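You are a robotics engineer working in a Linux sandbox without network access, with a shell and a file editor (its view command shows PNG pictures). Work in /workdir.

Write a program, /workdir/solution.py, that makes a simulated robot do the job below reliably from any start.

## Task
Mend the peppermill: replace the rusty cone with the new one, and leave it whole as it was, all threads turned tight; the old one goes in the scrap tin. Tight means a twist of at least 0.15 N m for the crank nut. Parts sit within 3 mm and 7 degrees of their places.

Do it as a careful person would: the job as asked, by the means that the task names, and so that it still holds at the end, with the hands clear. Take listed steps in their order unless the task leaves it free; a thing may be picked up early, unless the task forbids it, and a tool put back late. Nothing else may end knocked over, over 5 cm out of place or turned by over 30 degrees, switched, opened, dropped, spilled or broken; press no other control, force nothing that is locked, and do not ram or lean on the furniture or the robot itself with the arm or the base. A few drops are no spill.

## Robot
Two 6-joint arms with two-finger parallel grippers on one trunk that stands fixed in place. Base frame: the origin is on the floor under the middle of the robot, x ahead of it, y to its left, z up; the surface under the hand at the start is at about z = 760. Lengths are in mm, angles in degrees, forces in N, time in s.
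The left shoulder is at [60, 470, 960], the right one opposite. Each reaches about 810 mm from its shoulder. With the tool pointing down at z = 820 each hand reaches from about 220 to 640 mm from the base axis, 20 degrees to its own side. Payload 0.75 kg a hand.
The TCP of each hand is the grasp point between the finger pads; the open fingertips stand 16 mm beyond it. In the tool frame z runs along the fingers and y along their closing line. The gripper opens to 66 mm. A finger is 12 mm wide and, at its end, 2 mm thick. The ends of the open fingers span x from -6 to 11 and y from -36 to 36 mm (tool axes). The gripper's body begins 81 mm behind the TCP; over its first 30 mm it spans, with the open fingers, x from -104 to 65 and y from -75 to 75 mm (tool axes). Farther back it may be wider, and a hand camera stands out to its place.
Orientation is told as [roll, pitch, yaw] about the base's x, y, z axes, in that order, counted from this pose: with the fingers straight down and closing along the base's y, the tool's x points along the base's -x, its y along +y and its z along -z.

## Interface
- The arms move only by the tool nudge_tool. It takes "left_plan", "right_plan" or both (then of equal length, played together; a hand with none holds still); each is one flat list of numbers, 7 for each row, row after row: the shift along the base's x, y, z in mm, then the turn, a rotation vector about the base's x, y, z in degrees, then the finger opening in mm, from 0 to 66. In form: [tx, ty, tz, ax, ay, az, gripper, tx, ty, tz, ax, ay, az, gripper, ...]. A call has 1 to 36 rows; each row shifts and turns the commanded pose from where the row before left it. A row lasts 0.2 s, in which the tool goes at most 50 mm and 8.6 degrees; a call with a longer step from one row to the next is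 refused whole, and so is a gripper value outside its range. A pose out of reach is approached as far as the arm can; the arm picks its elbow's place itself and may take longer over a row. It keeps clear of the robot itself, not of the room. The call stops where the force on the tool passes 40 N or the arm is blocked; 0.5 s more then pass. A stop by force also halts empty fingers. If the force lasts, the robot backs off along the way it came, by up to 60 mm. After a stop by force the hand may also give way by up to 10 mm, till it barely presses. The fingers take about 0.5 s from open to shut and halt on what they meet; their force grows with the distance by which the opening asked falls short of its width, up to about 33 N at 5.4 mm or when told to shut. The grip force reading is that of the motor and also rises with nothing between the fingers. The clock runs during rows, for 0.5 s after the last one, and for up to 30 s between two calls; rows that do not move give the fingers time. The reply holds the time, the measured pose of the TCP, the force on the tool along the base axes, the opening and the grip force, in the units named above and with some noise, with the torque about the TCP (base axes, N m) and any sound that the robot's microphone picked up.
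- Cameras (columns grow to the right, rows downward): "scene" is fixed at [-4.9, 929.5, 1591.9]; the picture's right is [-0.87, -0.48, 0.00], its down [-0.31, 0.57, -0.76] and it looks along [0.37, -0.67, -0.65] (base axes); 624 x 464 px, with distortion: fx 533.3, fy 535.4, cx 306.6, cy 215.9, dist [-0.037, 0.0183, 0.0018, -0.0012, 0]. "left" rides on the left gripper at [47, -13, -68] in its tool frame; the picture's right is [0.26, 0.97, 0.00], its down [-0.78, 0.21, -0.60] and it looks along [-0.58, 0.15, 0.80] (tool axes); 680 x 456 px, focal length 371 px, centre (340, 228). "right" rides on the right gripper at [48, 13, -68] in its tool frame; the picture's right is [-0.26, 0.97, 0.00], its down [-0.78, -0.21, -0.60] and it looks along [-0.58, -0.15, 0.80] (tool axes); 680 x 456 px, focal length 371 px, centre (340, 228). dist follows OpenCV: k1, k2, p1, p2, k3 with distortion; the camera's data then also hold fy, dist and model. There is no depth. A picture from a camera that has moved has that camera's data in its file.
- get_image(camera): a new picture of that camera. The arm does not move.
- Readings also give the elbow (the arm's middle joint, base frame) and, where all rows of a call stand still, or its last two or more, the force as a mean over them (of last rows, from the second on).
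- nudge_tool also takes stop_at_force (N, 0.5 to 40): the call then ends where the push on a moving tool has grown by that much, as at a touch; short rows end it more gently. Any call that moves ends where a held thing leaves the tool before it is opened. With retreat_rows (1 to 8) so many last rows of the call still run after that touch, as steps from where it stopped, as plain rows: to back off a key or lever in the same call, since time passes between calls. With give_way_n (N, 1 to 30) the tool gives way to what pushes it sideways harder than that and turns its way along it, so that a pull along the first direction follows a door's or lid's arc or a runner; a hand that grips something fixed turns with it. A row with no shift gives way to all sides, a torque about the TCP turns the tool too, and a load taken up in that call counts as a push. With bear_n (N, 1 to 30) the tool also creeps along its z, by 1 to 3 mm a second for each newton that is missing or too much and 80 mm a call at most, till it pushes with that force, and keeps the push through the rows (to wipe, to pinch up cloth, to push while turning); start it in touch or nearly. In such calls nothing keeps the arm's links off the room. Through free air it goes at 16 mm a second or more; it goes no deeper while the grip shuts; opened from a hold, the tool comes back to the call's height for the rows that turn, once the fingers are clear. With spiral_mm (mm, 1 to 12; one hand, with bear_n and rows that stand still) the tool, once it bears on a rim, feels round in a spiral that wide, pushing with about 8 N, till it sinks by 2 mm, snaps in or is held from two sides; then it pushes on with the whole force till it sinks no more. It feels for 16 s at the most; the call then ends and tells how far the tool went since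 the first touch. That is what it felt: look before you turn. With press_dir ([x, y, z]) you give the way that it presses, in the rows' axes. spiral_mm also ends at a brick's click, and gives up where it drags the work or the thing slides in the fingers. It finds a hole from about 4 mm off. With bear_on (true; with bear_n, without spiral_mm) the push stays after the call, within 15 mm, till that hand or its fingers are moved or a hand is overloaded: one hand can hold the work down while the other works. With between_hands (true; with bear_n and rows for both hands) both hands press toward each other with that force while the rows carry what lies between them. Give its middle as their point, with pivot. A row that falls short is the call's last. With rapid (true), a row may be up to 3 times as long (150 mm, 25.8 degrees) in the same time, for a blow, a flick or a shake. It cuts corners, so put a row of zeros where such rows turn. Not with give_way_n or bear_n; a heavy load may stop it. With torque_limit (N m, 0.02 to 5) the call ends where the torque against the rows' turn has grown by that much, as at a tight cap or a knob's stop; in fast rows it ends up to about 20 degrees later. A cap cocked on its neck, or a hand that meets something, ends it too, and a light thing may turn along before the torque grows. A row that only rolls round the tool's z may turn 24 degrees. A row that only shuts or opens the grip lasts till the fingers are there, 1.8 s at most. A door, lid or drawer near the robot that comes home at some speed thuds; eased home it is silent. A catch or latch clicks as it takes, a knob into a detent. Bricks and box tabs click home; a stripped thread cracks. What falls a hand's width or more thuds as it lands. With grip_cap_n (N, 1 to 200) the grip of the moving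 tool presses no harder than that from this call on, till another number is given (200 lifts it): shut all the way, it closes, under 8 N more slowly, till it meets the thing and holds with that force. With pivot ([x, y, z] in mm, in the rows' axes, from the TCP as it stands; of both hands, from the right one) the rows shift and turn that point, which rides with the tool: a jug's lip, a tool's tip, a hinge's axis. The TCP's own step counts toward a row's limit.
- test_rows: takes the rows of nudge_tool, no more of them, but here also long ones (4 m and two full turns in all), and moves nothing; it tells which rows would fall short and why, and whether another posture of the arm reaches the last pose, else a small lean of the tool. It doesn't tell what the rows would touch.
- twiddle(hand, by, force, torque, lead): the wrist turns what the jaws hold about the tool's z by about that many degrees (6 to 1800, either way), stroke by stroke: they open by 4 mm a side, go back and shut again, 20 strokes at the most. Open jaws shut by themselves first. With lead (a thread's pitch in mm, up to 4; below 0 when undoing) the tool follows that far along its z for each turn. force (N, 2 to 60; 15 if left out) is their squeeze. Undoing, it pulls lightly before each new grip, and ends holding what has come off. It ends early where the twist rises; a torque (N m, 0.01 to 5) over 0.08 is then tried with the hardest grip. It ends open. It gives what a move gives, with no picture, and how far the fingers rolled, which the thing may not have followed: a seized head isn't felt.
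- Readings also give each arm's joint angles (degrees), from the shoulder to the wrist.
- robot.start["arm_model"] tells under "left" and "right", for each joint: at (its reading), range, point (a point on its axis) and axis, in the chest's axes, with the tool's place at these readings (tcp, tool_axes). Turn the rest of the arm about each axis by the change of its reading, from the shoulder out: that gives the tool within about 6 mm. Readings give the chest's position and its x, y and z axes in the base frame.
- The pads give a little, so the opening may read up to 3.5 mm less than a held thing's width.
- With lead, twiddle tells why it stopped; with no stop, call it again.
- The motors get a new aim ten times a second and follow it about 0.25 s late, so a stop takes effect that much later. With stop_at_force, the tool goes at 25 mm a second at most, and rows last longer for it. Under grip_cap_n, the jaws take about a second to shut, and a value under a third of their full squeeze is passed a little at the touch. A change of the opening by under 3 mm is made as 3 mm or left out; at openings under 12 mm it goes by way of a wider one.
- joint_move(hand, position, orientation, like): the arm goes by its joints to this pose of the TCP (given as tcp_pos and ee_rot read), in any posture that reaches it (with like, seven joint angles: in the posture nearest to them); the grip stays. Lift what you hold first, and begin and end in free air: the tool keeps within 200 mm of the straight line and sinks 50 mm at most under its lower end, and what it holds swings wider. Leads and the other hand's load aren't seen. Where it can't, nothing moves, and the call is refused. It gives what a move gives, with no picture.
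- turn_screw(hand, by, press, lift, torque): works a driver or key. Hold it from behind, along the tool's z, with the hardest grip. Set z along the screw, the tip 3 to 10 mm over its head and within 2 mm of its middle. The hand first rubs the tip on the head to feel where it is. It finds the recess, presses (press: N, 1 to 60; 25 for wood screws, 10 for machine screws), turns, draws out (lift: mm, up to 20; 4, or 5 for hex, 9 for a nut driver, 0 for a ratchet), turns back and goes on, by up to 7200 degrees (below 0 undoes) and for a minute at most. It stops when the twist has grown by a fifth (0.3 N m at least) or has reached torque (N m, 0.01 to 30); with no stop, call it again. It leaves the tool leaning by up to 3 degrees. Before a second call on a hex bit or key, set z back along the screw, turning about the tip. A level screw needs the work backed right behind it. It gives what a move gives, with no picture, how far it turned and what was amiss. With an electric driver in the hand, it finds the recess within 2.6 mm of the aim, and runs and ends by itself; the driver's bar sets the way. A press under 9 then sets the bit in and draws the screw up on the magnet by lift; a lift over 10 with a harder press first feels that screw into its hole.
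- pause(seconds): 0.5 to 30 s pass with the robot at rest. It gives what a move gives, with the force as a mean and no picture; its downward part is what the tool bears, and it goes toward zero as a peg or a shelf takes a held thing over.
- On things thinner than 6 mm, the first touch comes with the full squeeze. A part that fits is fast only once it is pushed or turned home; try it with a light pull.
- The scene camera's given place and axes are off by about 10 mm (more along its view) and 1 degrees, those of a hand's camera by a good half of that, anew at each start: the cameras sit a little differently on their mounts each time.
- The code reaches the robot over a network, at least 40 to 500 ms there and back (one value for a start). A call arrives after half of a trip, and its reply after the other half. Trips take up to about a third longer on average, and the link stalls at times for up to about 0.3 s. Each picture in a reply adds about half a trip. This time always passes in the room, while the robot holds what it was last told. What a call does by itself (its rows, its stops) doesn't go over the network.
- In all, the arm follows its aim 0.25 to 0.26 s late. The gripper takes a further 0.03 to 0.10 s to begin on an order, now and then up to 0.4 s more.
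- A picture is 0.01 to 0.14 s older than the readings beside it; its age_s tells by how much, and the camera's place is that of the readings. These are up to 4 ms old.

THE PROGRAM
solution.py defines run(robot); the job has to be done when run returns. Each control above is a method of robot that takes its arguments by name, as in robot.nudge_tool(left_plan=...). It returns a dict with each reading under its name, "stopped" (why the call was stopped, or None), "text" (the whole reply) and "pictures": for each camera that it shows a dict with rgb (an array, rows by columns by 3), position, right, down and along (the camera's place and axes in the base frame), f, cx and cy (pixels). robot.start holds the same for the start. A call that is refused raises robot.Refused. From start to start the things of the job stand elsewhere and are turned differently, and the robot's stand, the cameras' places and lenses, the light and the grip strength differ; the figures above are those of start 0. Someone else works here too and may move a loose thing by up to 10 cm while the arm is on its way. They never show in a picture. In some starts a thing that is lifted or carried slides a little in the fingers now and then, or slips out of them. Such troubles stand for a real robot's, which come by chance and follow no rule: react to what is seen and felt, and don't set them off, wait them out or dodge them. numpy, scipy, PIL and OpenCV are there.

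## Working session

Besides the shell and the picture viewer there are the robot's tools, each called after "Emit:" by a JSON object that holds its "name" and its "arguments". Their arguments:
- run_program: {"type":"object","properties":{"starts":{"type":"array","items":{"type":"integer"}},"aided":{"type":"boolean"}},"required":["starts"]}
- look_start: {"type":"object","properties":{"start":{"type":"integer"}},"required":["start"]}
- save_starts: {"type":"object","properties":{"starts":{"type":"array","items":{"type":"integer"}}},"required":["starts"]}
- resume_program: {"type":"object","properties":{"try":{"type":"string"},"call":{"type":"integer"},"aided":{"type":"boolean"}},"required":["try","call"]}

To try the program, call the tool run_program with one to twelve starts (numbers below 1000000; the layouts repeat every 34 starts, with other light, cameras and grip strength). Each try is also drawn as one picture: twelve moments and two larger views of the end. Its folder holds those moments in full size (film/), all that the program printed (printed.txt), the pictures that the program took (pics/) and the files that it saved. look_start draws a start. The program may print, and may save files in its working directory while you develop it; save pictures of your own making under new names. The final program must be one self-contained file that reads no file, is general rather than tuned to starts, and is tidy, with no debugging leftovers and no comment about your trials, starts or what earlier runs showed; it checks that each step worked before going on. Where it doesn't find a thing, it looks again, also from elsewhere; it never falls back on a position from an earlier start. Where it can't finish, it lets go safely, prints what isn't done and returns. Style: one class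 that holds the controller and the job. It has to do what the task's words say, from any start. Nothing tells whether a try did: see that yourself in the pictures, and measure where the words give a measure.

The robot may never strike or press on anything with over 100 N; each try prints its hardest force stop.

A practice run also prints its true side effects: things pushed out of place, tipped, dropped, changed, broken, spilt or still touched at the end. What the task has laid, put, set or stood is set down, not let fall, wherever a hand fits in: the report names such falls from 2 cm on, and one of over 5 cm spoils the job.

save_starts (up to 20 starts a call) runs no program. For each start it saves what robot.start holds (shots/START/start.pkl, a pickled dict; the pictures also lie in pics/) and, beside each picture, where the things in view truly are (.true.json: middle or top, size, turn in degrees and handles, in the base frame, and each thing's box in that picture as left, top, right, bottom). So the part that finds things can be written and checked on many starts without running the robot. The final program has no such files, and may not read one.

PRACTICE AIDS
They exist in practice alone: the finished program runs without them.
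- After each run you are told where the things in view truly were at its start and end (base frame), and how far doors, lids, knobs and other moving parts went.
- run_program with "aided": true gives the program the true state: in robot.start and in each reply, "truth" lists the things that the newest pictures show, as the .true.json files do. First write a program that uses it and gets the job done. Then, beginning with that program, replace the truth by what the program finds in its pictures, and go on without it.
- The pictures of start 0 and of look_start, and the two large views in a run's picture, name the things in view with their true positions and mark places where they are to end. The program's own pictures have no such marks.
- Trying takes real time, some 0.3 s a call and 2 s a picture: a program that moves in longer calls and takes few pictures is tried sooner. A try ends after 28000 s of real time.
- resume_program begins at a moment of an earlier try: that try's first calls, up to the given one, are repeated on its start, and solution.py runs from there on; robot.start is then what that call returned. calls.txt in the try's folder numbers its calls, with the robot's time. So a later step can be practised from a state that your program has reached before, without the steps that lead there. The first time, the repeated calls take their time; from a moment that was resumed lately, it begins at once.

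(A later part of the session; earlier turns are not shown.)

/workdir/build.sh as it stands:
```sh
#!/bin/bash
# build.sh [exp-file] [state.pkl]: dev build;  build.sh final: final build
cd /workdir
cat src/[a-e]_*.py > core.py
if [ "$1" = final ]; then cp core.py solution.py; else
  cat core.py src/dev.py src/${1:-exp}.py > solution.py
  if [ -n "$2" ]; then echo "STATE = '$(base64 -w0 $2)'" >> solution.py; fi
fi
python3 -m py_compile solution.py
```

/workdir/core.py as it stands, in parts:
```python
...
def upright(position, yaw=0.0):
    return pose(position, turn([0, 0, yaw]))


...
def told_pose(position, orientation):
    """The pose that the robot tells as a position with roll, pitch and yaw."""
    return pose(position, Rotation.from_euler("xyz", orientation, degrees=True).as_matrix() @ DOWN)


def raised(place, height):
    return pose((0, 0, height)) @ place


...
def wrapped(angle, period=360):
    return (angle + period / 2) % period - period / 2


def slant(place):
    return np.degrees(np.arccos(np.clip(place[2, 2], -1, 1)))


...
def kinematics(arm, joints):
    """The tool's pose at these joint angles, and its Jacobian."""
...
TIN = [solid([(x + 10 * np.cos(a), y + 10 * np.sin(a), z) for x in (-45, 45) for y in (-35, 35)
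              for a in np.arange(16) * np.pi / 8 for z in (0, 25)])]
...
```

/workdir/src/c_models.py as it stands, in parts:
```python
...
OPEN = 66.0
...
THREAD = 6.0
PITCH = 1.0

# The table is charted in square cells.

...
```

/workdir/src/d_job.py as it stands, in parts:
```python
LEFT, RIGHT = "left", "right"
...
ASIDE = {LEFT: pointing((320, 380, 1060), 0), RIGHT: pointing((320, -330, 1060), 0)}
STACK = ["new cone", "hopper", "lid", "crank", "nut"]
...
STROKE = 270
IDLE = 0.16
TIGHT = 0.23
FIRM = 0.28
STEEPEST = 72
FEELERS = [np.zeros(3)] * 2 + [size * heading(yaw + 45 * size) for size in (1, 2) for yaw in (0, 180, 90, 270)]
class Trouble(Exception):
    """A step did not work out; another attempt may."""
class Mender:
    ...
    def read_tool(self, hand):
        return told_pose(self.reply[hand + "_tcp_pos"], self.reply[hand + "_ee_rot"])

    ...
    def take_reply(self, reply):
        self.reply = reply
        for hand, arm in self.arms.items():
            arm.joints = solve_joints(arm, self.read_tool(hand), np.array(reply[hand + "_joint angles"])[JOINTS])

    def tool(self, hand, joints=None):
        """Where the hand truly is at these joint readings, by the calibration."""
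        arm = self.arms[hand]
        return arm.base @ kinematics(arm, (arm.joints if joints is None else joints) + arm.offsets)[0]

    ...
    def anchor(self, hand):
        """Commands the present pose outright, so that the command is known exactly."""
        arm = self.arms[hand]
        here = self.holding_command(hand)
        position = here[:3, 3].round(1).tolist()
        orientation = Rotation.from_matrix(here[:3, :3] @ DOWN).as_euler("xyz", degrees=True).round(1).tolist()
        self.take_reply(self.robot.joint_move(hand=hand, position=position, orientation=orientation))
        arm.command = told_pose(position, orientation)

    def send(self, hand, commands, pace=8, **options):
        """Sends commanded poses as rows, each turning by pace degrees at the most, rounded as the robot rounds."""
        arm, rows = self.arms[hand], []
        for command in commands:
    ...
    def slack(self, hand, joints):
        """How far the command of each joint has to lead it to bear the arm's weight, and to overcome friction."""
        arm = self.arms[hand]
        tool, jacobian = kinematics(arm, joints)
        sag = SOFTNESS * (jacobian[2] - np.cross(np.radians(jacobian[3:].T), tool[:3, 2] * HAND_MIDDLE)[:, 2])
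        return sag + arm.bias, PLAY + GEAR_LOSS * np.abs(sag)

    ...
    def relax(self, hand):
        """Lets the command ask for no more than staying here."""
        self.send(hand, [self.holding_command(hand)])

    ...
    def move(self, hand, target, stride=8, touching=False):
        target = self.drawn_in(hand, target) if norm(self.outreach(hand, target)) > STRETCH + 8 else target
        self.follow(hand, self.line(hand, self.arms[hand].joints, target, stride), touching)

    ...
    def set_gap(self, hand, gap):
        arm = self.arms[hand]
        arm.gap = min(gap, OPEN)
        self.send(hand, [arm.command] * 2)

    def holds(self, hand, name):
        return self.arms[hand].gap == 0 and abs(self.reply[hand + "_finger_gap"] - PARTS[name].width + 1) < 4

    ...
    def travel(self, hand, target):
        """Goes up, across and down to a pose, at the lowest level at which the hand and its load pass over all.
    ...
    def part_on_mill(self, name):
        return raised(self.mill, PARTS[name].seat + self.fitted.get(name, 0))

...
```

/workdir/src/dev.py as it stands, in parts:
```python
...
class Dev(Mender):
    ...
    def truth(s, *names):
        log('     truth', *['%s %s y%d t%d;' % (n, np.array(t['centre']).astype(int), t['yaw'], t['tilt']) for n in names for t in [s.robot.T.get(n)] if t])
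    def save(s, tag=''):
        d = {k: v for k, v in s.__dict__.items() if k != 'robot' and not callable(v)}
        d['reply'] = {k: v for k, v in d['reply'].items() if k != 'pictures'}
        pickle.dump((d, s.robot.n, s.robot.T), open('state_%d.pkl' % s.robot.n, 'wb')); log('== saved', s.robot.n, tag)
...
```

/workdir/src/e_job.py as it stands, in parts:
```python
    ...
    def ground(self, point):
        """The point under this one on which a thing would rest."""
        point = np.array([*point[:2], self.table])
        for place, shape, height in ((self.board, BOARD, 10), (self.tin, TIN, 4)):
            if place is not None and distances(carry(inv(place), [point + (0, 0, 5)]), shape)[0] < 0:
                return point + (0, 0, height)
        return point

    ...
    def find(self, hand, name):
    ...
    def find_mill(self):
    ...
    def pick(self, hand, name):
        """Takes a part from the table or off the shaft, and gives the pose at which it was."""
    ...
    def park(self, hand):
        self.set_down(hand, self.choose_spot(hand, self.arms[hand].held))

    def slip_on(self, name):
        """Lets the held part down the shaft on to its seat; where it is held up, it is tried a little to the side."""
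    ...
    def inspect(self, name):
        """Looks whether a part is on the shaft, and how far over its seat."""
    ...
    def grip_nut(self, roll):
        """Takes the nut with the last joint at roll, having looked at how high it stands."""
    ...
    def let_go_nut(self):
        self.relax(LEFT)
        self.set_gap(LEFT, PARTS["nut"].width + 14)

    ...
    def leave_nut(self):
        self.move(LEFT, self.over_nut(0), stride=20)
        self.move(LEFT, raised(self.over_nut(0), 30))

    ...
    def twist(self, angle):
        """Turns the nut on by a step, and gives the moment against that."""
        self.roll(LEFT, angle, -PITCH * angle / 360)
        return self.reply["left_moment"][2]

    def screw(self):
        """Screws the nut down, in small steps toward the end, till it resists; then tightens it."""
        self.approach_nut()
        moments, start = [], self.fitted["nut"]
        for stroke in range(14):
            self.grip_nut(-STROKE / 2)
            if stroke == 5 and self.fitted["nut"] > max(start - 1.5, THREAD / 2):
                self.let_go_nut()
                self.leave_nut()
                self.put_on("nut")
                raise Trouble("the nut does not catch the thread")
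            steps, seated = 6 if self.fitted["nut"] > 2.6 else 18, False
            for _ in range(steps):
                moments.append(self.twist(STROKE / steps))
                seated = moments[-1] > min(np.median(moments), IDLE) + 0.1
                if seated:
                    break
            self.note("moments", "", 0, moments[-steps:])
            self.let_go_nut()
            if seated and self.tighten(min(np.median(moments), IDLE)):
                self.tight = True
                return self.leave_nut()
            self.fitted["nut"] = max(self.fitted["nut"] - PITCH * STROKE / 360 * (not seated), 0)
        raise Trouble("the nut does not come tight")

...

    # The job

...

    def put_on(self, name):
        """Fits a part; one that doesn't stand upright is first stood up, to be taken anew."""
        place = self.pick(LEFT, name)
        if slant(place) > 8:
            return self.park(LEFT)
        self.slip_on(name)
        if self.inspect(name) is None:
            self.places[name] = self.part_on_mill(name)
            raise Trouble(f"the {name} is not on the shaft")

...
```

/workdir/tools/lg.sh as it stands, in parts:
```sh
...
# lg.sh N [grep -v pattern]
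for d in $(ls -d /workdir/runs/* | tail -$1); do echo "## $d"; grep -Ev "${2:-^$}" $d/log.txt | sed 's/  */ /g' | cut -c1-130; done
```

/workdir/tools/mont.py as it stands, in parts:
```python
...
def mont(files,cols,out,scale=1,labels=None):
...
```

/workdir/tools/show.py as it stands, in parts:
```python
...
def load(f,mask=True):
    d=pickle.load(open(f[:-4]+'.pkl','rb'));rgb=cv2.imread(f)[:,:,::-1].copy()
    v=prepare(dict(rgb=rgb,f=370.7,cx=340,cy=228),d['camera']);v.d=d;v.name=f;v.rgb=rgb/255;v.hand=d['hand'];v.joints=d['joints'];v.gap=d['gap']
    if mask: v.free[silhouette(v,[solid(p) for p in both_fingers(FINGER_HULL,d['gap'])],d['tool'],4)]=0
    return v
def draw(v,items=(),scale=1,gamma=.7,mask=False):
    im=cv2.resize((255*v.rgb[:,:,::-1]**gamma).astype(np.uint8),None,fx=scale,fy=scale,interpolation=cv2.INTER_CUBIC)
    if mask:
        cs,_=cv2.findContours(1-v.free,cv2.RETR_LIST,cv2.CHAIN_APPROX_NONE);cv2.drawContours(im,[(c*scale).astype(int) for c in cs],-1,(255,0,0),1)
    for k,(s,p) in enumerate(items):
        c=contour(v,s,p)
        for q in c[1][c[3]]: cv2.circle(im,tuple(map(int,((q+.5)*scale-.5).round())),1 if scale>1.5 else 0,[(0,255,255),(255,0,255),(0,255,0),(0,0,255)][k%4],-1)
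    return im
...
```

```bash
cd /workdir && grep -E "moments|truth|nut  |TROUBLE|saved" runs/031_start3/log.txt | cut -c1-170 | tail -22; python3 - <<'E'
import pickle
c=pickle.load(open('runs/031_start3/calls.pkl','rb'))
for n,k,a,r in c:
  if 352<n<403:
    print(n,k[:6],r.get('left_tcp_pos'),r.get('left_ee_rot'),r.get('left_ft_force'),r.get('left_moment'),r.get('left_finger_gap'))
E
```

```text
#220 nut  3.67 err [-0.1  0.3 -1.   0.4 -0.3  0. ] F [-3.5, 5.5, 0.5] gap 21.3
#226 moments 0.00 10 12 11 15 10 9
#235 nut  3.33 err [ 0.3  1.1 -0.4  0.2  0.2  0.2] F [-0.8, 0.1, -0.8] gap 21.3
#241 moments 0.00 13 9 12 11 16 13
#249 nut  2.68 err [ 0.   0.5  0.1  0.2 -0.2 -0.1] F [1.0, -2.2, 0.6] gap 21.3
#255 moments 0.00 13 10 12 11 13 10
#265 nut  1.99 err [-0.1  0.3 -1.   0.2 -0.3 -0. ] F [-2.3, 3.8, 0.0] gap 21.3
#283 moments 0.00 11 10 15 12 12 16 9 11 14 13 16 9 10 13 12 9 16 8
#291 nut  1.14 err [ 0.3  0.2 -1.5  0.1 -0.3  0.1] F [1.3, -1.9, 0.2] gap 21.3
#309 moments 0.00 13 11 14 11 11 8 11 9 11 12 12 12 14 7 11 9 10 8
#319 nut  0.21 err [ 0.1  0.1 -1.2 -0.2 -0.4  0.2] F [5.3, -6.8, 2.5] gap 21.3
#337 moments 0.00 16 11 12 13 8 15 12 7 16 11 12 11 12 11 12 10 11 10
#346 nut  -0.35 err [ 0.1  0.   1.1 -0.2 -0.2  0.1] F [2.4, -3.5, 0.3] gap 21.6
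#348 moments 0.00 12 13 8 15 12 7 16 11 12 11 12 11 12 10 11 10 15 29
#355 nut  -0.56 err [-0.   0.4 -0.9  0.2 -0.   0.1] F [-3.1, 3.0, 0.2] gap 22.8
#364 moments 2.92 18 17 7 6 -13 15 25 39
     truth crank nut [356  83 940] y64 t0; mill crank [368  52 938] y-68 t0; brass hopper [355  83 868] y-63 t0;
== saved 368 tight
#379 nut  -0.03 err [ 0.1 -0.4  1.2 -0.3  0.2  0.4] F [2.7, -3.6, -0.8] gap 22.9
#402 moments 0.00 -25 -19 -19 -3 -13 -35 -37 -31 -27 -29 -17 -21 -18 -14 -17 -13 -15 -13 -13 -14 -8 -14
#409 nut  -0.07 err [-0.5  0.7  1.5  0.2 -0.1  0. ] F [-4.0, 4.2, -1.2] gap 22.4
     truth crank nut [355  83 940] y73 t0; mill crank [369  52 938] y-66 t0; brass hopper [355  83 868] y-63 t0;
353 nudge_ [352.9, 78.6, 950.5] [-0.6, 2.2, 76.1] [-0.2, 0.8, -3.0] [-0.02, -0.11, 0.0] 37.6
354 nudge_ [353.3, 78.1, 950.6] [-0.7, 2.3, 76.1] [2.7, -3.1, -0.7] [0.0, -0.02, 0.07] 37.6
355 nudge_ [352.5, 78.8, 950.6] [-0.5, 2.1, 76.1] [-3.1, 3.0, 0.2] [-0.16, -0.16, 0.03] 22.8
356 nudge_ [352.6, 78.8, 950.4] [-0.5, 2.1, 76.1] [1.1, -0.9, 11.5] [0.02, 0.19, -0.05] 22.8
357 nudge_ [352.7, 78.8, 950.2] [-0.7, 2.1, 72.0] [-1.8, 1.4, 8.6] [0.0, -0.07, 0.29] 22.9
358 nudge_ [352.6, 78.9, 949.6] [-0.8, 2.0, 67.3] [-1.0, 0.4, 8.0] [0.06, 0.0, 0.28] 22.9
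359 nudge_ [352.6, 78.9, 949.1] [-1.0, 1.9, 62.0] [2.5, -3.2, 10.3] [0.04, 0.07, 0.18] 22.8
360 nudge_ [352.8, 79.2, 948.8] [-1.1, 1.7, 57.1] [1.8, -2.2, 9.1] [0.04, 0.05, 0.17] 22.5
361 nudge_ [352.8, 79.0, 948.1] [-1.3, 1.6, 51.5] [-1.7, 1.6, 8.9] [-0.02, -0.05, -0.02] 21.8
362 nudge_ [353.0, 79.1, 947.9] [-1.4, 1.4, 47.1] [2.4, -1.1, 9.2] [-0.04, 0.02, 0.26] 21.4
363 nudge_ [353.2, 79.2, 947.8] [-1.5, 1.3, 42.3] [-1.8, 2.1, 6.5] [0.02, 0.02, 0.36] 21.3
364 nudge_ [353.3, 79.2, 947.8] [-1.6, 1.2, 37.6] [-2.4, 1.8, 6.3] [0.0, 0.02, 0.5] 21.3
365 nudge_ [353.3, 79.2, 947.9] [-1.6, 1.2, 37.5] [-3.0, 3.0, 0.1] [0.01, -0.15, 0.1] 21.3
366 nudge_ [352.9, 79.4, 948.1] [-1.4, 1.2, 37.6] [-2.1, 3.2, -1.8] [-0.09, -0.02, -0.08] 38.4
367 nudge_ [352.1, 79.6, 951.0] [-1.3, -1.6, -58.7] [0.8, -0.5, -3.6] [-0.06, -0.11, 0.1] 38.4
368 nudge_ [352.9, 79.3, 981.6] [-1.2, -1.9, -58.9] [0.5, -1.0, -4.4] [-0.1, -0.04, 0.11] 38.4
369 nudge_ [352.9, 79.2, 982.0] [-1.2, -1.9, -58.9] [0.7, -0.7, -3.2] [-0.06, -0.02, 0.09] 38.4
370 nudge_ [353.3, 78.0, 982.3] [-1.2, -2.3, -58.9] [-1.2, 1.0, -0.8] [0.13, 0.0, -0.01] 38.4
371 get_im None None None None None
372 nudge_ [353.0, 77.7, 974.1] [-1.3, -2.0, -58.9] [-0.5, 0.1, 2.5] [0.08, 0.06, 0.01] 38.4
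373 nudge_ [352.9, 78.3, 960.3] [-1.3, -1.8, -58.9] [1.3, -0.5, 2.7] [0.08, 0.02, -0.02] 38.4
374 nudge_ [353.0, 78.5, 953.7] [-1.2, -2.1, -58.8] [3.1, -2.9, 2.0] [0.1, 0.06, -0.02] 38.4
375 nudge_ [353.1, 78.6, 953.3] [1.2, -2.1, -118.9] [0.3, 0.5, 0.3] [0.06, 0.02, 0.11] 38.4
376 get_im None None None None None
377 nudge_ [351.4, 77.6, 953.2] [1.0, -2.5, -118.8] [1.5, -2.6, 0.3] [0.04, 0.09, 0.03] 38.4
378 nudge_ [351.4, 77.6, 953.2] [1.0, -2.5, -118.8] [2.4, -2.7, 0.5] [0.01, 0.09, 0.01] 38.4
379 nudge_ [351.8, 77.5, 953.2] [1.1, -2.5, -118.8] [2.7, -3.6, -0.8] [0.13, 0.17, 0.01] 22.9
380 nudge_ [351.9, 77.5, 953.1] [1.1, -2.5, -118.8] [0.0, 1.1, 9.2] [0.04, 0.16, -0.01] 22.9
381 nudge_ [351.9, 77.4, 952.8] [1.0, -2.5, -115.4] [-0.3, -0.2, 8.3] [0.11, 0.04, -0.25] 22.9
382 nudge_ [352.0, 77.5, 952.6] [0.8, -2.6, -111.5] [-1.4, 2.0, 8.8] [0.11, -0.01, -0.19] 22.8
383 nudge_ [352.1, 77.4, 952.3] [0.6, -2.6, -107.5] [3.4, -3.0, 8.9] [0.09, 0.02, -0.19] 22.5
384 nudge_ [352.0, 77.4, 951.7] [0.4, -2.6, -103.2] [-0.8, 1.2, 7.1] [0.08, 0.01, -0.03] 22.1
385 nudge_ [352.1, 77.7, 951.3] [0.2, -2.6, -99.3] [-2.2, 3.2, 7.1] [-0.05, -0.03, -0.13] 21.4
386 nudge_ [352.3, 77.8, 951.3] [0.0, -2.5, -95.7] [-1.4, 3.3, 5.8] [-0.11, -0.01, -0.35] 21.3
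387 nudge_ [352.3, 77.8, 951.3] [-0.2, -2.5, -91.6] [-1.3, 1.8, 7.1] [-0.07, 0.0, -0.37] 21.3
388 nudge_ [352.4, 77.8, 951.3] [-0.3, -2.5, -87.3] [-1.3, 3.7, 5.8] [-0.11, 0.0, -0.31] 21.3
389 nudge_ [352.5, 77.8, 951.3] [-0.5, -2.5, -83.4] [-1.7, 3.2, 5.7] [-0.17, 0.01, -0.27] 21.3
390 nudge_ [352.5, 77.8, 951.3] [-0.7, -2.4, -79.2] [-1.9, 2.4, 6.5] [-0.17, -0.01, -0.29] 21.3
391 nudge_ [352.6, 77.8, 951.3] [-0.9, -2.4, -75.3] [-1.9, 3.1, 6.1] [-0.16, -0.06, -0.17] 21.3
392 nudge_ [352.7, 77.9, 951.3] [-1.0, -2.3, -71.4] [2.1, -2.1, 8.1] [0.0, -0.08, -0.21] 21.3
393 nudge_ [352.7, 77.9, 951.3] [-1.2, -2.2, -67.2] [1.2, -1.2, 8.0] [-0.06, -0.01, -0.18] 21.3
394 nudge_ [352.8, 78.0, 951.3] [-1.3, -2.1, -63.2] [-0.4, 1.3, 6.6] [-0.12, -0.06, -0.14] 21.3
395 nudge_ [352.8, 78.0, 951.3] [-1.5, -2.0, -59.2] [0.4, 2.4, 5.4] [-0.17, -0.01, -0.17] 21.3
396 nudge_ [353.0, 78.0, 951.0] [-1.6, -1.9, -55.0] [0.7, 1.3, 5.2] [-0.22, -0.11, -0.13] 21.3
397 nudge_ [353.1, 78.0, 951.0] [-1.7, -1.8, -50.8] [-0.4, 0.9, 6.2] [-0.25, -0.08, -0.15] 21.3
398 nudge_ [353.1, 78.1, 951.0] [-1.9, -1.7, -47.3] [3.4, -3.2, 7.8] [-0.09, -0.03, -0.13] 21.3
399 nudge_ [353.1, 78.1, 951.0] [-2.0, -1.5, -43.1] [-0.8, 1.7, 6.9] [-0.2, -0.11, -0.13] 21.3
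400 nudge_ [353.2, 78.2, 951.0] [-2.1, -1.4, -39.0] [-0.9, 2.6, 6.4] [-0.21, -0.15, -0.14] 21.3
401 nudge_ [353.2, 78.2, 951.0] [-2.2, -1.2, -35.2] [4.5, -2.8, 8.6] [-0.12, -0.06, -0.08] 21.3
402 nudge_ [353.3, 78.3, 951.0] [-2.2, -1.0, -30.8] [-0.9, 2.1, 7.6] [-0.19, -0.12, -0.14] 21.3
```

```bash
cd /workdir && python3 - <<'E'
p='src/e_job.py'; s=open(p).read()
a=s.index('            if seated and self.tighten('); b=s.index('    # The job')
s=s[:a]+'''            if not seated:
                self.fitted["nut"] = max(self.fitted["nut"] - PITCH * STROKE / 360, 0)
            elif any(self.tighten(min(np.median(moments), IDLE)) > TIGHT for _ in range(2)):
                self.tight = self.fitted["nut"] < 2.5
                self.leave_nut()
                if self.tight:
                    return
                break
        raise Trouble("the nut does not come tight on its seat")

    def tighten(self, idle):
        """Takes the seated nut by its flats and turns it on, bearing down so that the mill stays put; gives the twist.

        The shoulder and the elbow alone bear down, for the wrist would also push sideways."""
        arm = self.arms[LEFT]
        self.grip_nut(wrapped(arm.joints[5], FACET) - FACET)
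        start, sag = self.tool(LEFT)[:3, 3], self.slack(LEFT, arm.joints)[0]
        self.send(LEFT, [kinematics(arm, arm.joints + sag - 1.5 * (sag - arm.bias) * (0, 1, 1, 0, 0, 0))[0]] * 2)
        moments = [self.twist(4) - idle for _ in range(3)]
        while len(moments) < 12 and norm(self.tool(LEFT)[:3, 3] - start) < 3.5 and np.mean(moments[-3:]) < FIRM:
            moments.append(self.twist(4) - idle)
        self.note("moments", "", norm(self.tool(LEFT)[:3, 3] - start), moments)
        self.let_go_nut()
        return np.mean(sorted(moments)[-3:])

'''+s[b:]
a=s.index('    def put_on('); 
s=s[:a]+'''    def seated(self, name):
        return self.fitted.get(name, np.inf) <= (THREAD + 3 if name == "nut" else 0)

    def put_on(self, name):
        """Fits a part; one that doesn't stand upright is first stood up, to be taken anew."""
        place = self.pick(LEFT, name)
        if slant(place) > 8:
            return self.park(LEFT)
        self.slip_on(name)
        if self.inspect(name) is None:
            self.places[name] = self.part_on_mill(name)
        if not self.seated(name):
            raise Trouble(f"the {name} is not on its seat")

    def next_step(self):
        """What has to be done next, or None."""
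        if "old cone" in self.fitted:
            if "new cone" not in self.places:
                return lambda: self.find(LEFT, "new cone")
            if slant(self.places["new cone"]) > 8:
                return lambda: self.put_on("new cone")
            return self.take_apart
        if not self.scrapped:
            return self.scrap
        for name in STACK:
            if not self.seated(name):
                return lambda: self.put_on(name)
        return None if self.tight else self.screw

    def empty_hand(self, hand):
        """Stands aside what the hand still holds and lifts it clear; notes where a part that slipped out was lost."""
        arm = self.arms[hand]
        if arm.held and not self.holds(hand, arm.held):
            self.places[arm.held], arm.held = upright(self.ground(self.tool(hand)[:3, 3])), None
        if arm.held:
            self.park(hand)
        elif arm.gap == 0:
            self.relax(hand)
            self.set_gap(hand, self.reply[hand + "_finger_gap"] + 16)
        self.move(hand, raised(self.tool(hand), np.clip(self.table + 250 - self.tool(hand)[2, 3], 0, 60)))
        self.set_gap(hand, OPEN)

    def recover(self):
        """Empties the hand and looks at the mill again; a part that has slipped out may have fallen on the shaft."""
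        self.empty_hand(self.busy)
        for name, place in list(self.places.items()):
            if norm((place - self.mill)[:2, 3]) < 25 and self.inspect(name) is not None:
                del self.places[name]
        self.find_mill()

    def withdraw(self):
        """Lets go of everything and takes the hands away."""
        for _ in range(3):
            try:
                self.empty_hand(self.busy)
                return self.travel(self.busy, ASIDE[self.busy])
            except Trouble as trouble:
                print(f"While withdrawing: {trouble}.")

    def undone(self):
        missing = [f"the {name} is not in its place" for name in STACK if not self.seated(name)]
        return (["the old cone is not in the tin"] * (not self.scrapped) + missing
                + ["the nut is not tightened"] * (not self.tight))

    def mend(self):
        """Works step by step; after a setback it takes stock and goes on from there."""
        step = self.survey
        for _ in range(70):
            try:
                step()
                step = self.next_step()
            except Trouble as trouble:
                self.note("trouble", str(trouble), 0, None)
                print(f"Setback: {trouble}.")
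                self.setbacks += 1
                step = self.recover if self.ready else self.survey
            if step is None or self.setbacks > 14:
                break
        self.withdraw()
        print("Not done: " + "; ".join(self.undone()) + "." if self.undone() else "The peppermill is mended.")

    def note(self, *a):
        pass


def run(robot):
    Mender(robot).mend()
'''
open(p,'w').write(s)
p='src/d_job.py'; s=open(p).read()
s=s.replace("TIGHT = 0.23\nFIRM = 0.28\n","TIGHT = 0.24\nFIRM = 0.31\n")
s=s.replace('''        self.take_reply(self.robot.joint_move(hand=hand, position=position, orientation=orientation))
        arm.command = told_pose(position, orientation)
''','''        try:
            self.take_reply(self.robot.joint_move(hand=hand, position=position, orientation=orientation))
            arm.command = told_pose(position, orientation)
        except self.robot.Refused:
            arm.command = self.read_tool(hand)
''')
open(p,'w').write(s)
p='src/c_models.py'; s=open(p).read()
s=s.replace("PITCH = 1.0\n","PITCH = 1.0\nFACET = 45\n")
open(p,'w').write(s)
E
cat > src/exp.py <<'E'
def exp(m, L):
    m.mend(); m.truth(*m.robot.T); m.save('end')
E
./build.sh exp && echo ok
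```

```text
ok
```

Emit:
{"name": "run_program", "arguments": {"starts": [0,2,4,8,9,10], "aided": true}}

```text
start 0: the program ran to its end; ended at 1841 s after 1020 calls; force stops 0; side effects: none; picture: runs/032_start0/film.png
truly, at the start (base frame, mm): peppermill middle [426.0, 93.0, 851.0], turned -118.0 degrees; new cone middle [420.0, 365.0, 789.0], turned -161.0 degrees; brass hopper middle [431.0, 90.0, 868.0], turned -118.0 degrees; hopper lid middle [431.0, 90.0, 906.0], turned -118.0 degrees; mill crank middle [415.0, 60.0, 938.0], turned -118.0 degrees; crank nut middle [431.0, 90.0, 940.0], turned -118.0 degrees; scrap top [457.0, -158.0, 764.0], turned -125.0 degrees; scrap tin middle [457.0, -158.0, 772.0], turned -125.0 degrees; tea towel middle [500.0, 909.0, 761.0], its own corners [[375.0, 1145.0, 761.0], [326.0, 725.0, 761.0], [617.0, 682.0, 767.0], [668.0, 1099.0, 761.0]], 100% lying open
truly, at the end (base frame, mm): peppermill middle [428.0, 93.0, 851.0], turned -123.0 degrees; brass hopper middle [433.0, 89.0, 868.0], turned -125.0 degrees; hopper lid middle [433.0, 89.0, 906.0], turned -123.0 degrees; mill crank middle [413.0, 63.0, 938.0], turned -127.0 degrees; crank nut middle [433.0, 90.0, 940.0], turned 36.0 degrees; rusty cone middle [463.0, -160.0, 783.0], turned -123.0 degrees; scrap top [457.0, -158.0, 764.0], turned -125.0 degrees; spares board middle [400.0, 325.0, 771.0], turned -98.0 degrees; scrap tin middle [457.0, -158.0, 772.0], turned -125.0 degrees
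truly, parts that move: coffee mill crank turns from 0 (shut) to 360 (open) degrees: 0 at the start, 0 to 0 on the way, 0 at the end
Setback: the tin was not found.
Setback: the tin was not found.
Setback: the tin was not found.
Setback: the tin was not found.
Setback: the tin was not found.
The peppermill is mended.
EXC

start 2: the program ran to its end; ended at 1688 s after 896 calls; force stops 0; side effects: none; picture: runs/032_start2/film.png
truly, at the start (base frame, mm): peppermill middle [469.0, 76.0, 851.0], turned -99.0 degrees; new cone middle [538.0, 358.0, 789.0], turned -33.0 degrees; brass hopper middle [475.0, 75.0, 868.0], turned -99.0 degrees; hopper lid middle [475.0, 75.0, 906.0], turned -99.0 degrees; mill crank middle [469.0, 42.0, 938.0], turned -99.0 degrees; crank nut middle [475.0, 75.0, 940.0], turned -99.0 degrees; scrap top [507.0, -222.0, 764.0], turned -91.0 degrees; scrap tin middle [507.0, -222.0, 772.0], turned -91.0 degrees; spares board middle [518.0, 311.0, 771.0], turned -72.0 degrees
truly, at the end (base frame, mm): peppermill middle [465.0, 78.0, 851.0], turned -105.0 degrees; brass hopper middle [472.0, 76.0, 868.0], turned -105.0 degrees; hopper lid middle [472.0, 76.0, 906.0], turned -105.0 degrees; mill crank middle [461.0, 45.0, 938.0], turned -108.0 degrees; crank nut middle [471.0, 76.0, 940.0], turned 44.0 degrees; rusty cone middle [514.0, -219.0, 783.0], turned -129.0 degrees; scrap top [507.0, -222.0, 764.0], turned -91.0 degrees; spares board middle [518.0, 311.0, 771.0], turned -72.0 degrees; scrap tin middle [507.0, -222.0, 772.0], turned -91.0 degrees
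truly, parts that move: nutcracker lever turns from 0 (shut) to 100 (open) degrees: 100 at the start, 100 to 100 on the way, 100 at the end; coffee mill crank turns from 0 (shut) to 360 (open) degrees: 0 at the start, 0 to 0 on the way, 0 at the end
Setback: the tin was not found.
The peppermill is mended.
EXC

start 4: the program ran to its end; ended at 1335 s after 778 calls; force stops 0; side effects: none; picture: runs/032_start4/film.png
truly, at the start (base frame, mm): peppermill middle [454.0, 97.0, 851.0], turned -77.0 degrees; new cone middle [419.0, 223.0, 774.0], turned 125.0 degrees; brass hopper middle [460.0, 98.0, 868.0], turned -77.0 degrees; hopper lid middle [460.0, 98.0, 906.0], turned -77.0 degrees; mill crank middle [467.0, 66.0, 938.0], turned -77.0 degrees; crank nut middle [460.0, 98.0, 940.0], turned -77.0 degrees; scrap top [533.0, -218.0, 764.0], turned -87.0 degrees; spares board middle [501.0, 281.0, 771.0], turned -76.0 degrees; scrap tin middle [533.0, -218.0, 772.0], turned -87.0 degrees
truly, at the end (base frame, mm): peppermill middle [452.0, 112.0, 851.0], turned 37.0 degrees; brass hopper middle [449.0, 117.0, 868.0], turned 37.0 degrees; hopper lid middle [449.0, 117.0, 906.0], turned 37.0 degrees; mill crank middle [468.0, 89.0, 938.0], turned -56.0 degrees; crank nut middle [449.0, 117.0, 940.0], turned 84.0 degrees; rusty cone middle [542.0, -213.0, 783.0], turned 1.0 degrees; scrap top [533.0, -218.0, 764.0], turned -87.0 degrees; spares board middle [501.0, 281.0, 771.0], turned -76.0 degrees; scrap tin middle [533.0, -218.0, 772.0], turned -87.0 degrees
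truly, parts that move: nutcracker lever turns from 0 (shut) to 100 (open) degrees: 100 at the start, 100 to 100 on the way, 100 at the end
The peppermill is mended.
EXC

start 8: the program ran to its end; ended at 1272 s after 729 calls; force stops 0; side effects: none; picture: runs/032_start8/film.png
truly, at the start (base frame, mm): peppermill middle [451.0, 99.0, 851.0], turned -114.0 degrees; new cone middle [501.0, 260.0, 789.0], turned 127.0 degrees; brass hopper middle [456.0, 97.0, 868.0], turned -114.0 degrees; hopper lid middle [456.0, 97.0, 906.0], turned -114.0 degrees; mill crank middle [443.0, 66.0, 938.0], turned -114.0 degrees; crank nut middle [456.0, 97.0, 940.0], turned -114.0 degrees; scrap top [517.0, -203.0, 764.0], turned -90.0 degrees; scrap tin middle [517.0, -203.0, 772.0], turned -90.0 degrees; spares board middle [466.0, 271.0, 771.0], turned -78.0 degrees
truly, at the end (base frame, mm): peppermill middle [440.0, 108.0, 851.0], turned -115.0 degrees; brass hopper middle [446.0, 106.0, 868.0], turned -175.0 degrees; hopper lid middle [446.0, 106.0, 906.0], turned -115.0 degrees; mill crank middle [430.0, 76.0, 938.0], turned -119.0 degrees; crank nut middle [446.0, 106.0, 940.0], turned 45.0 degrees; rusty cone middle [525.0, -199.0, 783.0], turned -85.0 degrees; scrap top [517.0, -203.0, 764.0], turned -90.0 degrees; spares board middle [466.0, 270.0, 771.0], turned -78.0 degrees; scrap tin middle [517.0, -203.0, 772.0], turned -90.0 degrees
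truly, parts that move: nutcracker lever turns from 0 (shut) to 100 (open) degrees: 100 at the start, 100 to 100 on the way, 100 at the end
The peppermill is mended.
EXC

start 9: the program ran to its end; ended at 2066 s after 839 calls; force stops 0; side effects: crisper was pushed out of place; picture: runs/032_start9/film.png
truly, at the start (base frame, mm): peppermill middle [426.0, 128.0, 851.0], turned -113.0 degrees; new cone middle [405.0, 375.0, 785.0], turned 58.0 degrees; brass hopper middle [432.0, 126.0, 868.0], turned -113.0 degrees; hopper lid middle [432.0, 126.0, 906.0], turned -113.0 degrees; mill crank middle [419.0, 95.0, 938.0], turned -113.0 degrees; crank nut middle [432.0, 126.0, 940.0], turned -113.0 degrees; scrap top [470.0, -204.0, 764.0], turned -81.0 degrees; spares board middle [458.0, 333.0, 771.0], turned -61.0 degrees; scrap tin middle [470.0, -204.0, 772.0], turned -81.0 degrees
truly, at the end (base frame, mm): peppermill middle [399.0, 130.0, 851.0], turned -133.0 degrees; hopper lid middle [403.0, 126.0, 906.0], turned -133.0 degrees; mill crank middle [379.0, 100.0, 934.0], turned -132.0 degrees; crank nut middle [520.0, 238.0, 770.0], turned 85.0 degrees; rusty cone middle [475.0, -200.0, 783.0], turned -80.0 degrees; scrap top [470.0, -204.0, 764.0], turned -81.0 degrees; spares board middle [460.0, 331.0, 771.0], turned -60.0 degrees; scrap tin middle [470.0, -204.0, 772.0], turned -81.0 degrees
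truly, parts that move: nutcracker lever turns from 0 (shut) to 100 (open) degrees: 100 at the start, 100 to 100 on the way, 100 at the end; coffee mill crank turns from 0 (shut) to 360 (open) degrees: 0 at the start, 0 to 0 on the way, 0 at the end
Setback: the crank is not on its seat.
Setback: the crank was not found.
Setback: the crank was not found.
Setback: the crank was not found.
Setback: the crank was not found.
Setback: the crank was not found.
Setback: the crank was not found.
Setback: the crank was not found.
Setback: the crank was not found.
Setback: the crank was not found.
Setback: the crank was not found.
Setback: the crank was not found.
Setback: the crank was not found.
Setback: the crank was not found.
Setback: the crank was not found.
Not done: the crank is not in its place; the nut is not in its place; the nut is not tightened.
EXC

start 10: the program ran to its end; ended at 2008 s after 949 calls; force stops 0; side effects: none; picture: runs/032_start10/film.png
truly, at the start (base frame, mm): peppermill middle [430.0, 145.0, 851.0], turned -100.0 degrees; new cone middle [395.0, 318.0, 789.0], turned -71.0 degrees; brass hopper middle [436.0, 144.0, 868.0], turned -100.0 degrees; hopper lid middle [436.0, 144.0, 906.0], turned -100.0 degrees; mill crank middle [430.0, 111.0, 938.0], turned -100.0 degrees; crank nut middle [436.0, 144.0, 940.0], turned -100.0 degrees; scrap top [419.0, -100.0, 764.0], turned -114.0 degrees; spares board middle [373.0, 363.0, 771.0], turned -84.0 degrees; scrap tin middle [419.0, -100.0, 772.0], turned -114.0 degrees; peppermill leaflet middle [654.0, 110.0, 893.0], turned -94.0 degrees; nutcracker lever middle [792.0, 503.0, 960.0], turned to 100.0 degrees (shut 0.0, open 100.0)
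truly, at the end (base frame, mm): peppermill middle [425.0, 153.0, 851.0], turned -97.0 degrees; new cone middle [547.0, 244.0, 774.0], turned -14.0 degrees; brass hopper middle [498.0, 372.0, 790.0], turned -69.0 degrees; hopper lid middle [272.0, 294.0, 774.0], turned -96.0 degrees; mill crank middle [291.0, 149.0, 777.0], turned 81.0 degrees; crank nut middle [505.0, 256.0, 770.0], turned -52.0 degrees; rusty cone middle [423.0, -98.0, 783.0], turned -113.0 degrees; scrap top [419.0, -100.0, 764.0], turned -114.0 degrees; spares board middle [373.0, 363.0, 771.0], turned -84.0 degrees; scrap tin middle [419.0, -100.0, 772.0], turned -114.0 degrees
truly, parts that move: nutcracker lever turns from 0 (shut) to 100 (open) degrees: 100 at the start, 100 to 100 on the way, 100 at the end; coffee mill crank turns from 0 (shut) to 360 (open) degrees: 0 at the start, 0 to 0 on the way, 0 at the end
Setback: the tin was not found.
Setback: the tin was not found.
Setback: the tin was not found.
Setback: the tin was not found.
Setback: the tin was not found.
Setback: the tin was not found.
Setback: the tin was not found.
Setback: the tin was not found.
Setback: the tin was not found.
Setback: stopped in row 6 (left hand): the held thing left the tool; the commanded pose is now the measured one.
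Setback: the hand cannot get at the new cone.
Setback: the hand cannot get at the new cone.
Setback: the hand cannot get at the new cone.
Setback: the hand cannot get at the new cone.
Setback: the hand cannot get at the new cone.
Not done: the new cone is not in its place; the hopper is not in its place; the lid is not in its place; the crank is not in its place; the nut is not in its place; the nut is not tightened.
EXC
```

```bash
cd /workdir; for s in 0 2 10; do echo "## $s"; grep -E " tin | old cone|TROUBLE" runs/032_start$s/log.txt | sed 's/  */ /g' | cut -c1-110 | head -42 | tail -30; done; tail -5 runs/032_start0/log.txt
```

```text
## 0
#315 grip old cone 0.44 [-0.7 1.9 -5.2 1.8 0.8 1.2]
#319 down old cone 1.79 err [ 0.9 2.7 1.7 0.6 -0.3 0.2] F [2.8, 4.2, 10.9] gap 17.0
#333 examine old cone 0.44 [327. 7.6 759.3] yaw -64 tilt 0
#336 hover old cone 0.40 [326.2 7.5 760.4] yaw -65 tilt 0
#350 closed old cone 0.00 err [ 1.2 2. 1. 0.8 -0.1 -0.1] F [-1.5, -3.3, -0.4] gap 17.0
#352 grip old cone 0.46 [ 1.6 1.5 0.9 0.8 -0.5 -0.6]
#356 tin 0.33 [ 465.5 -157.3 761.6] yaw 55 tilt 1
#366 tin 0.32 [ 470.1 -160.5 759.1] yaw 55 tilt 2
#376 tin 0.29 [ 466.5 -157.7 757.5] yaw 55 tilt 1
#382 TROUBLE the tin was not found
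#384 grip old cone 0.42 [-0.1 0.1 -1.5 0.6 0.2 1.7]
#390 down old cone 2.04 err [ 1.9 1.2 2.2 0.3 -0.3 -0.2] F [-5.9, -13.0, 7.3] gap 17.0
#404 examine old cone 0.40 [328.5 7.5 759.2] yaw -65 tilt 0
#407 hover old cone 0.41 [327.4 7.6 760.3] yaw -65 tilt 0
#414 closed old cone 0.00 err [-0.5 -0.1 1. 0.1 0.6 0. ] F [1.7, 3.1, 0.8] gap 17.0
#416 grip old cone 0.46 [-1.3 0.3 1. -0.7 0.7 -1.2]
#420 tin 0.32 [ 467.3 -158.4 759. ] yaw 55 tilt 2
#430 tin 0.29 [ 467.4 -158.4 759. ] yaw 56 tilt 1
#440 tin 0.31 [ 304.7 -436.6 758.7] yaw 90 tilt 1
#446 TROUBLE the tin was not found
#448 grip old cone 0.45 [ 0.2 -0.2 -1.2 0. -0.5 1.4]
#453 down old cone 1.84 err [ 0.1 3. 1.8 0.4 -0.4 0.2] F [2.3, 4.9, 9.4] gap 17.0
#467 examine old cone 0.39 [326.4 7.3 759.5] yaw -65 tilt 0
#470 hover old cone 0.41 [325.4 7.5 760.6] yaw -65 tilt 0
#478 closed old cone 0.00 err [-0.5 -0.7 0.7 -0. 0.6 -0.3] F [-0.7, -0.8, -0.2] gap 17.0
#480 grip old cone 0.46 [-1.3 -0.3 0.6 -0.6 0.8 -0.3]
#484 tin 0.34 [ 465.2 -157.5 762. ] yaw 55 tilt 1
#494 tin 0.25 [ 469.4 -159.8 758.8] yaw 56 tilt 1
#504 tin 0.31 [ 465.6 -157.1 761.5] yaw 55 tilt 1
#510 TROUBLE the tin was not found
## 2
#281 closed old cone 0.00 err [ 0. -0.1 0.5 -0.1 -0.1 -0.2] F [1.9, -1.9, -0.1] gap 18.2
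#285 grip old cone 0.42 [ -1.4 1. 2. -1. -1.5 -11.8]
#287 grip old cone 0.43 [ 0. -0. -0. -0. -0. -0.4]
#291 down old cone 1.88 err [ 2.4 -1. 1.9 -0.5 -0.2 0. ] F [-1.1, 2.3, 9.0] gap 17.9
#300 examine old cone 0.32 [375.8 -48.4 762.8] yaw -125 tilt 0
#303 hover old cone 0.45 [376.5 -48.2 763.1] yaw -125 tilt 1
#309 closed old cone 0.00 err [ 0.2 0. 1.2 0.2 -0.1 0.1] F [0.1, 0.6, -0.2] gap 17.2
#311 grip old cone 0.46 [ 0.4 1. -0.2 0.2 0.2 8.8]
#315 tin 0.34 [ 518. -219.3 756.1] yaw 90 tilt 1
#325 tin 0.30 [ 518.4 -219.3 756.2] yaw 90 tilt 1
#335 tin 0.28 [ 518.2 -219.2 756.5] yaw 90 tilt 1
#341 TROUBLE the tin was not found
#343 grip old cone 0.47 [-0.4 -0.4 -6.3 -1.1 1. 0.4]
#347 down old cone 3.70 err [ 1.1 -0.2 3.7 0.2 -0.1 -0. ] F [-6.1, -7.4, 7.2] gap 16.9
#361 examine old cone 0.33 [372.6 -44.2 759.2] yaw -115 tilt 1
#364 hover old cone 0.35 [374.4 -43.7 760.9] yaw -115 tilt 0
#371 closed old cone 0.00 err [-1. -1. 1. -0.6 0.1 -0.2] F [-1.9, -2.1, -0.4] gap 17.2
#373 grip old cone 0.48 [-0.8 0. 1.7 0.8 -0.2 0.2]
#377 tin 0.43 [ 518.1 -216.3 755.3] yaw 90 tilt 1
#379 grip old cone 0.41 [-0.2 -0.1 0.3 -0.1 -0.1 -0.4]
#382 down old cone 5.18 err [ 1.2 1.7 5.2 0.4 -0.2 -0.1] F [-5.0, -2.4, 9.2] gap 17.2
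#390 examine old cone 0.28 [ 518.2 -215.2 764.9] yaw -140 tilt 1
#394 tin 0.48 [ 515.3 -216.7 754.4] yaw 90 tilt 1
## 10
#365 examine old cone 0.45 [308.9 7.4 761.6] yaw -100 tilt 0
#368 hover old cone 0.39 [308.4 6.6 762.2] yaw -100 tilt 1
#380 closed old cone 0.00 err [ 0. 0.2 -1.1 0.2 0.4 -0.3] F [-1.3, -2.8, -0.5] gap 18.1
#382 grip old cone 0.44 [-0.4 0.1 -0.3 0.3 -0.5 0.5]
#400 TROUBLE the tin was not found
#402 grip old cone 0.44 [-0. 0.1 -0.1 0.1 0.2 0.2]
#406 down old cone 2.42 err [ 2.5 0.6 2.3 0.3 -0.3 -0.2] F [1.7, 4.1, 11.1] gap 18.1
#420 examine old cone 0.45 [327.3 5.7 761.4] yaw -101 tilt 0
#423 hover old cone 0.39 [326.5 5.1 762.3] yaw -101 tilt 0
#428 closed old cone 0.00 err [ 0.5 -1.3 -1.5 -0.1 -0. -0.1] F [3.7, 6.4, -0.2] gap 17.1
#430 grip old cone 0.37 [ 1. 1.2 -0.1 0.8 0.2 -7. ]
#448 TROUBLE the tin was not found
#450 grip old cone 0.45 [ 0.6 -0. -0.3 -0.3 -0.6 -2. ]
#454 down old cone 2.18 err [-1.6 0.7 2.2 -0. -0.1 0. ] F [-3.5, -5.8, 10.9] gap 17.1
#468 examine old cone 0.45 [323.4 5.8 761.8] yaw -108 tilt 1
#471 hover old cone 0.41 [322.7 5.2 762.4] yaw -109 tilt 1
#476 closed old cone 0.00 err [ 0.5 0.4 -0.3 0.2 -0.1 0.1] F [2.7, 5.3, -0.1] gap 17.1
#478 grip old cone 0.43 [ 0.1 -0.1 -0.2 0.1 -0.6 0.4]
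#488 tin 0.08 [ 420.2 -112.7 759.4] yaw 152 tilt 0
#500 TROUBLE the tin was not found
#502 grip old cone 0.44 [ 0.1 0.1 0. 0.1 -0.1 -0. ]
#506 down old cone 2.26 err [ 0.9 1.7 2.1 0.4 -0.2 -0.1] F [2.4, 4.7, 11.3] gap 17.1
#520 examine old cone 0.45 [326.2 7.3 761.3] yaw -108 tilt 1
#523 hover old cone 0.40 [325.2 6.3 762.1] yaw -108 tilt 0
#528 closed old cone 0.00 err [-0.4 -0.4 -1.5 0. -0. 0.3] F [3.0, 6.9, 0.1] gap 17.1
#530 grip old cone 0.44 [-0.4 0.1 -0. 0.3 -0.6 0.5]
#548 TROUBLE the tin was not found
#550 grip old cone 0.44 [ 0. 0. -0.1 -0.1 0.1 0. ]
#554 down old cone 2.33 err [ 1.5 1.9 2.2 0.5 -0.2 -0. ] F [-3.9, -5.3, 8.5] gap 17.1
#568 examine old cone 0.46 [326.4 7.5 761.3] yaw -108 tilt 1
  File "solution.py", line 1599, in truth
    log('     truth', *['%s %s y%d t%d;' % (n, np.array(t['centre']).astype(int), t['yaw'], t['tilt']) for n in names for t in [s.robot.T.get(n)] if t])
                                                        ~^^^^^^^^^^
KeyError: 'centre'
```

```bash
cd /workdir && cat tools/show.py tools/mont.py; du -sh runs; df -h . | tail -1
```

```text
import sys,pickle,glob; sys.path[:0]=['/workdir','/workdir/tools']
from core import *
from mont import mont
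np.set_printoptions(suppress=True,precision=2,linewidth=160)
def load(f,mask=True):
    d=pickle.load(open(f[:-4]+'.pkl','rb'));rgb=cv2.imread(f)[:,:,::-1].copy()
    v=prepare(dict(rgb=rgb,f=370.7,cx=340,cy=228),d['camera']);v.d=d;v.name=f;v.rgb=rgb/255;v.hand=d['hand'];v.joints=d['joints'];v.gap=d['gap']
    if mask: v.free[silhouette(v,[solid(p) for p in both_fingers(FINGER_HULL,d['gap'])],d['tool'],4)]=0
    return v
def draw(v,items=(),scale=1,gamma=.7,mask=False):
    im=cv2.resize((255*v.rgb[:,:,::-1]**gamma).astype(np.uint8),None,fx=scale,fy=scale,interpolation=cv2.INTER_CUBIC)
    if mask:
        cs,_=cv2.findContours(1-v.free,cv2.RETR_LIST,cv2.CHAIN_APPROX_NONE);cv2.drawContours(im,[(c*scale).astype(int) for c in cs],-1,(255,0,0),1)
    for k,(s,p) in enumerate(items):
        c=contour(v,s,p)
        for q in c[1][c[3]]: cv2.circle(im,tuple(map(int,((q+.5)*scale-.5).round())),1 if scale>1.5 else 0,[(0,255,255),(255,0,255),(0,255,0),(0,0,255)][k%4],-1)
    return im
def millshape(f): return Mender.mill_shape(SimpleNamespace(fitted=f))

def state(f):
    import __main__
    d,n,T=pickle.load(open(f,'rb'));m=Mender(SimpleNamespace(start=pickle.load(open('/workdir/shots/1/start.pkl','rb'))));fresh=m.arms;m.__dict__.update(d);m.T=T
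    for h in fresh:m.arms[h]=SimpleNamespace(**{**vars(fresh[h]),**vars(m.arms[h])})
    return m
def reaim(m,v):
    A=m.arms[v.d['hand']];tool=pose(A.shift)@kinematics(A,v.d['joints']+A.offsets)[0];v.camera=tool@A.mount;v.free[:]=1
    v.free[silhouette(v,[solid(p) for p in both_fingers(FINGER_HULL,v.d['gap'])],tool,4)]=0;return v
import cv2,sys,numpy as np
def mont(files,cols,out,scale=1,labels=None):
    ims=[cv2.imread(f) if isinstance(f,str) else f for f in files]
    ims=[cv2.resize(i,None,fx=scale,fy=scale,interpolation=cv2.INTER_AREA if scale<1 else cv2.INTER_CUBIC) for i in ims]
    h=max(i.shape[0] for i in ims);w=max(i.shape[1] for i in ims)
    rows=(len(ims)+cols-1)//cols
    M=np.zeros((rows*h,cols*w,3),np.uint8)
    for k,i in enumerate(ims):
        r,c=divmod(k,cols);M[r*h:r*h+i.shape[0],c*w:c*w+i.shape[1]]=i
        l=labels[k] if labels else (files[k][-28:] if isinstance(files[k],str) else str(k))
        cv2.putText(M,str(l),(c*w+4,r*h+14),0,0.45,(0,0,0),3);cv2.putText(M,str(l),(c*w+4,r*h+14),0,0.45,(0,255,255),1)
    cv2.imwrite(out,M)
if __name__=='__main__':
    mont(sys.argv[4:],int(sys.argv[2]),sys.argv[1],float(sys.argv[3]))
2.2G	runs
/dev/vda        252G  3.7G   78G   5% /
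```

```bash
cd /workdir && cat > tools/t1.py <<'E'
from show import *
ims=[]
for f in ['runs/032_start0/v354.png','runs/032_start0/v356.png','runs/032_start2/v313.png','runs/032_start2/v315.png','runs/032_start10/v486.png','runs/032_start10/v384.png']:
    v=load(f); t=v.d['truth']['scrap tin']; p=upright((*t['centre'][:2],760),t['yaw'])
    ims.append(draw(v,[(TIN,p)]))
mont(ims,2,'v/a.png',1)
E
python3 tools/t1.py; ls runs/032_start10/v3[89]*.png
```

```text
runs/032_start10/v382.png
runs/032_start10/v384.png
runs/032_start10/v386.png
runs/032_start10/v388.png
runs/032_start10/v390.png
runs/032_start10/v392.png
runs/032_start10/v394.png
runs/032_start10/v396.png
runs/032_start10/v398.png
```

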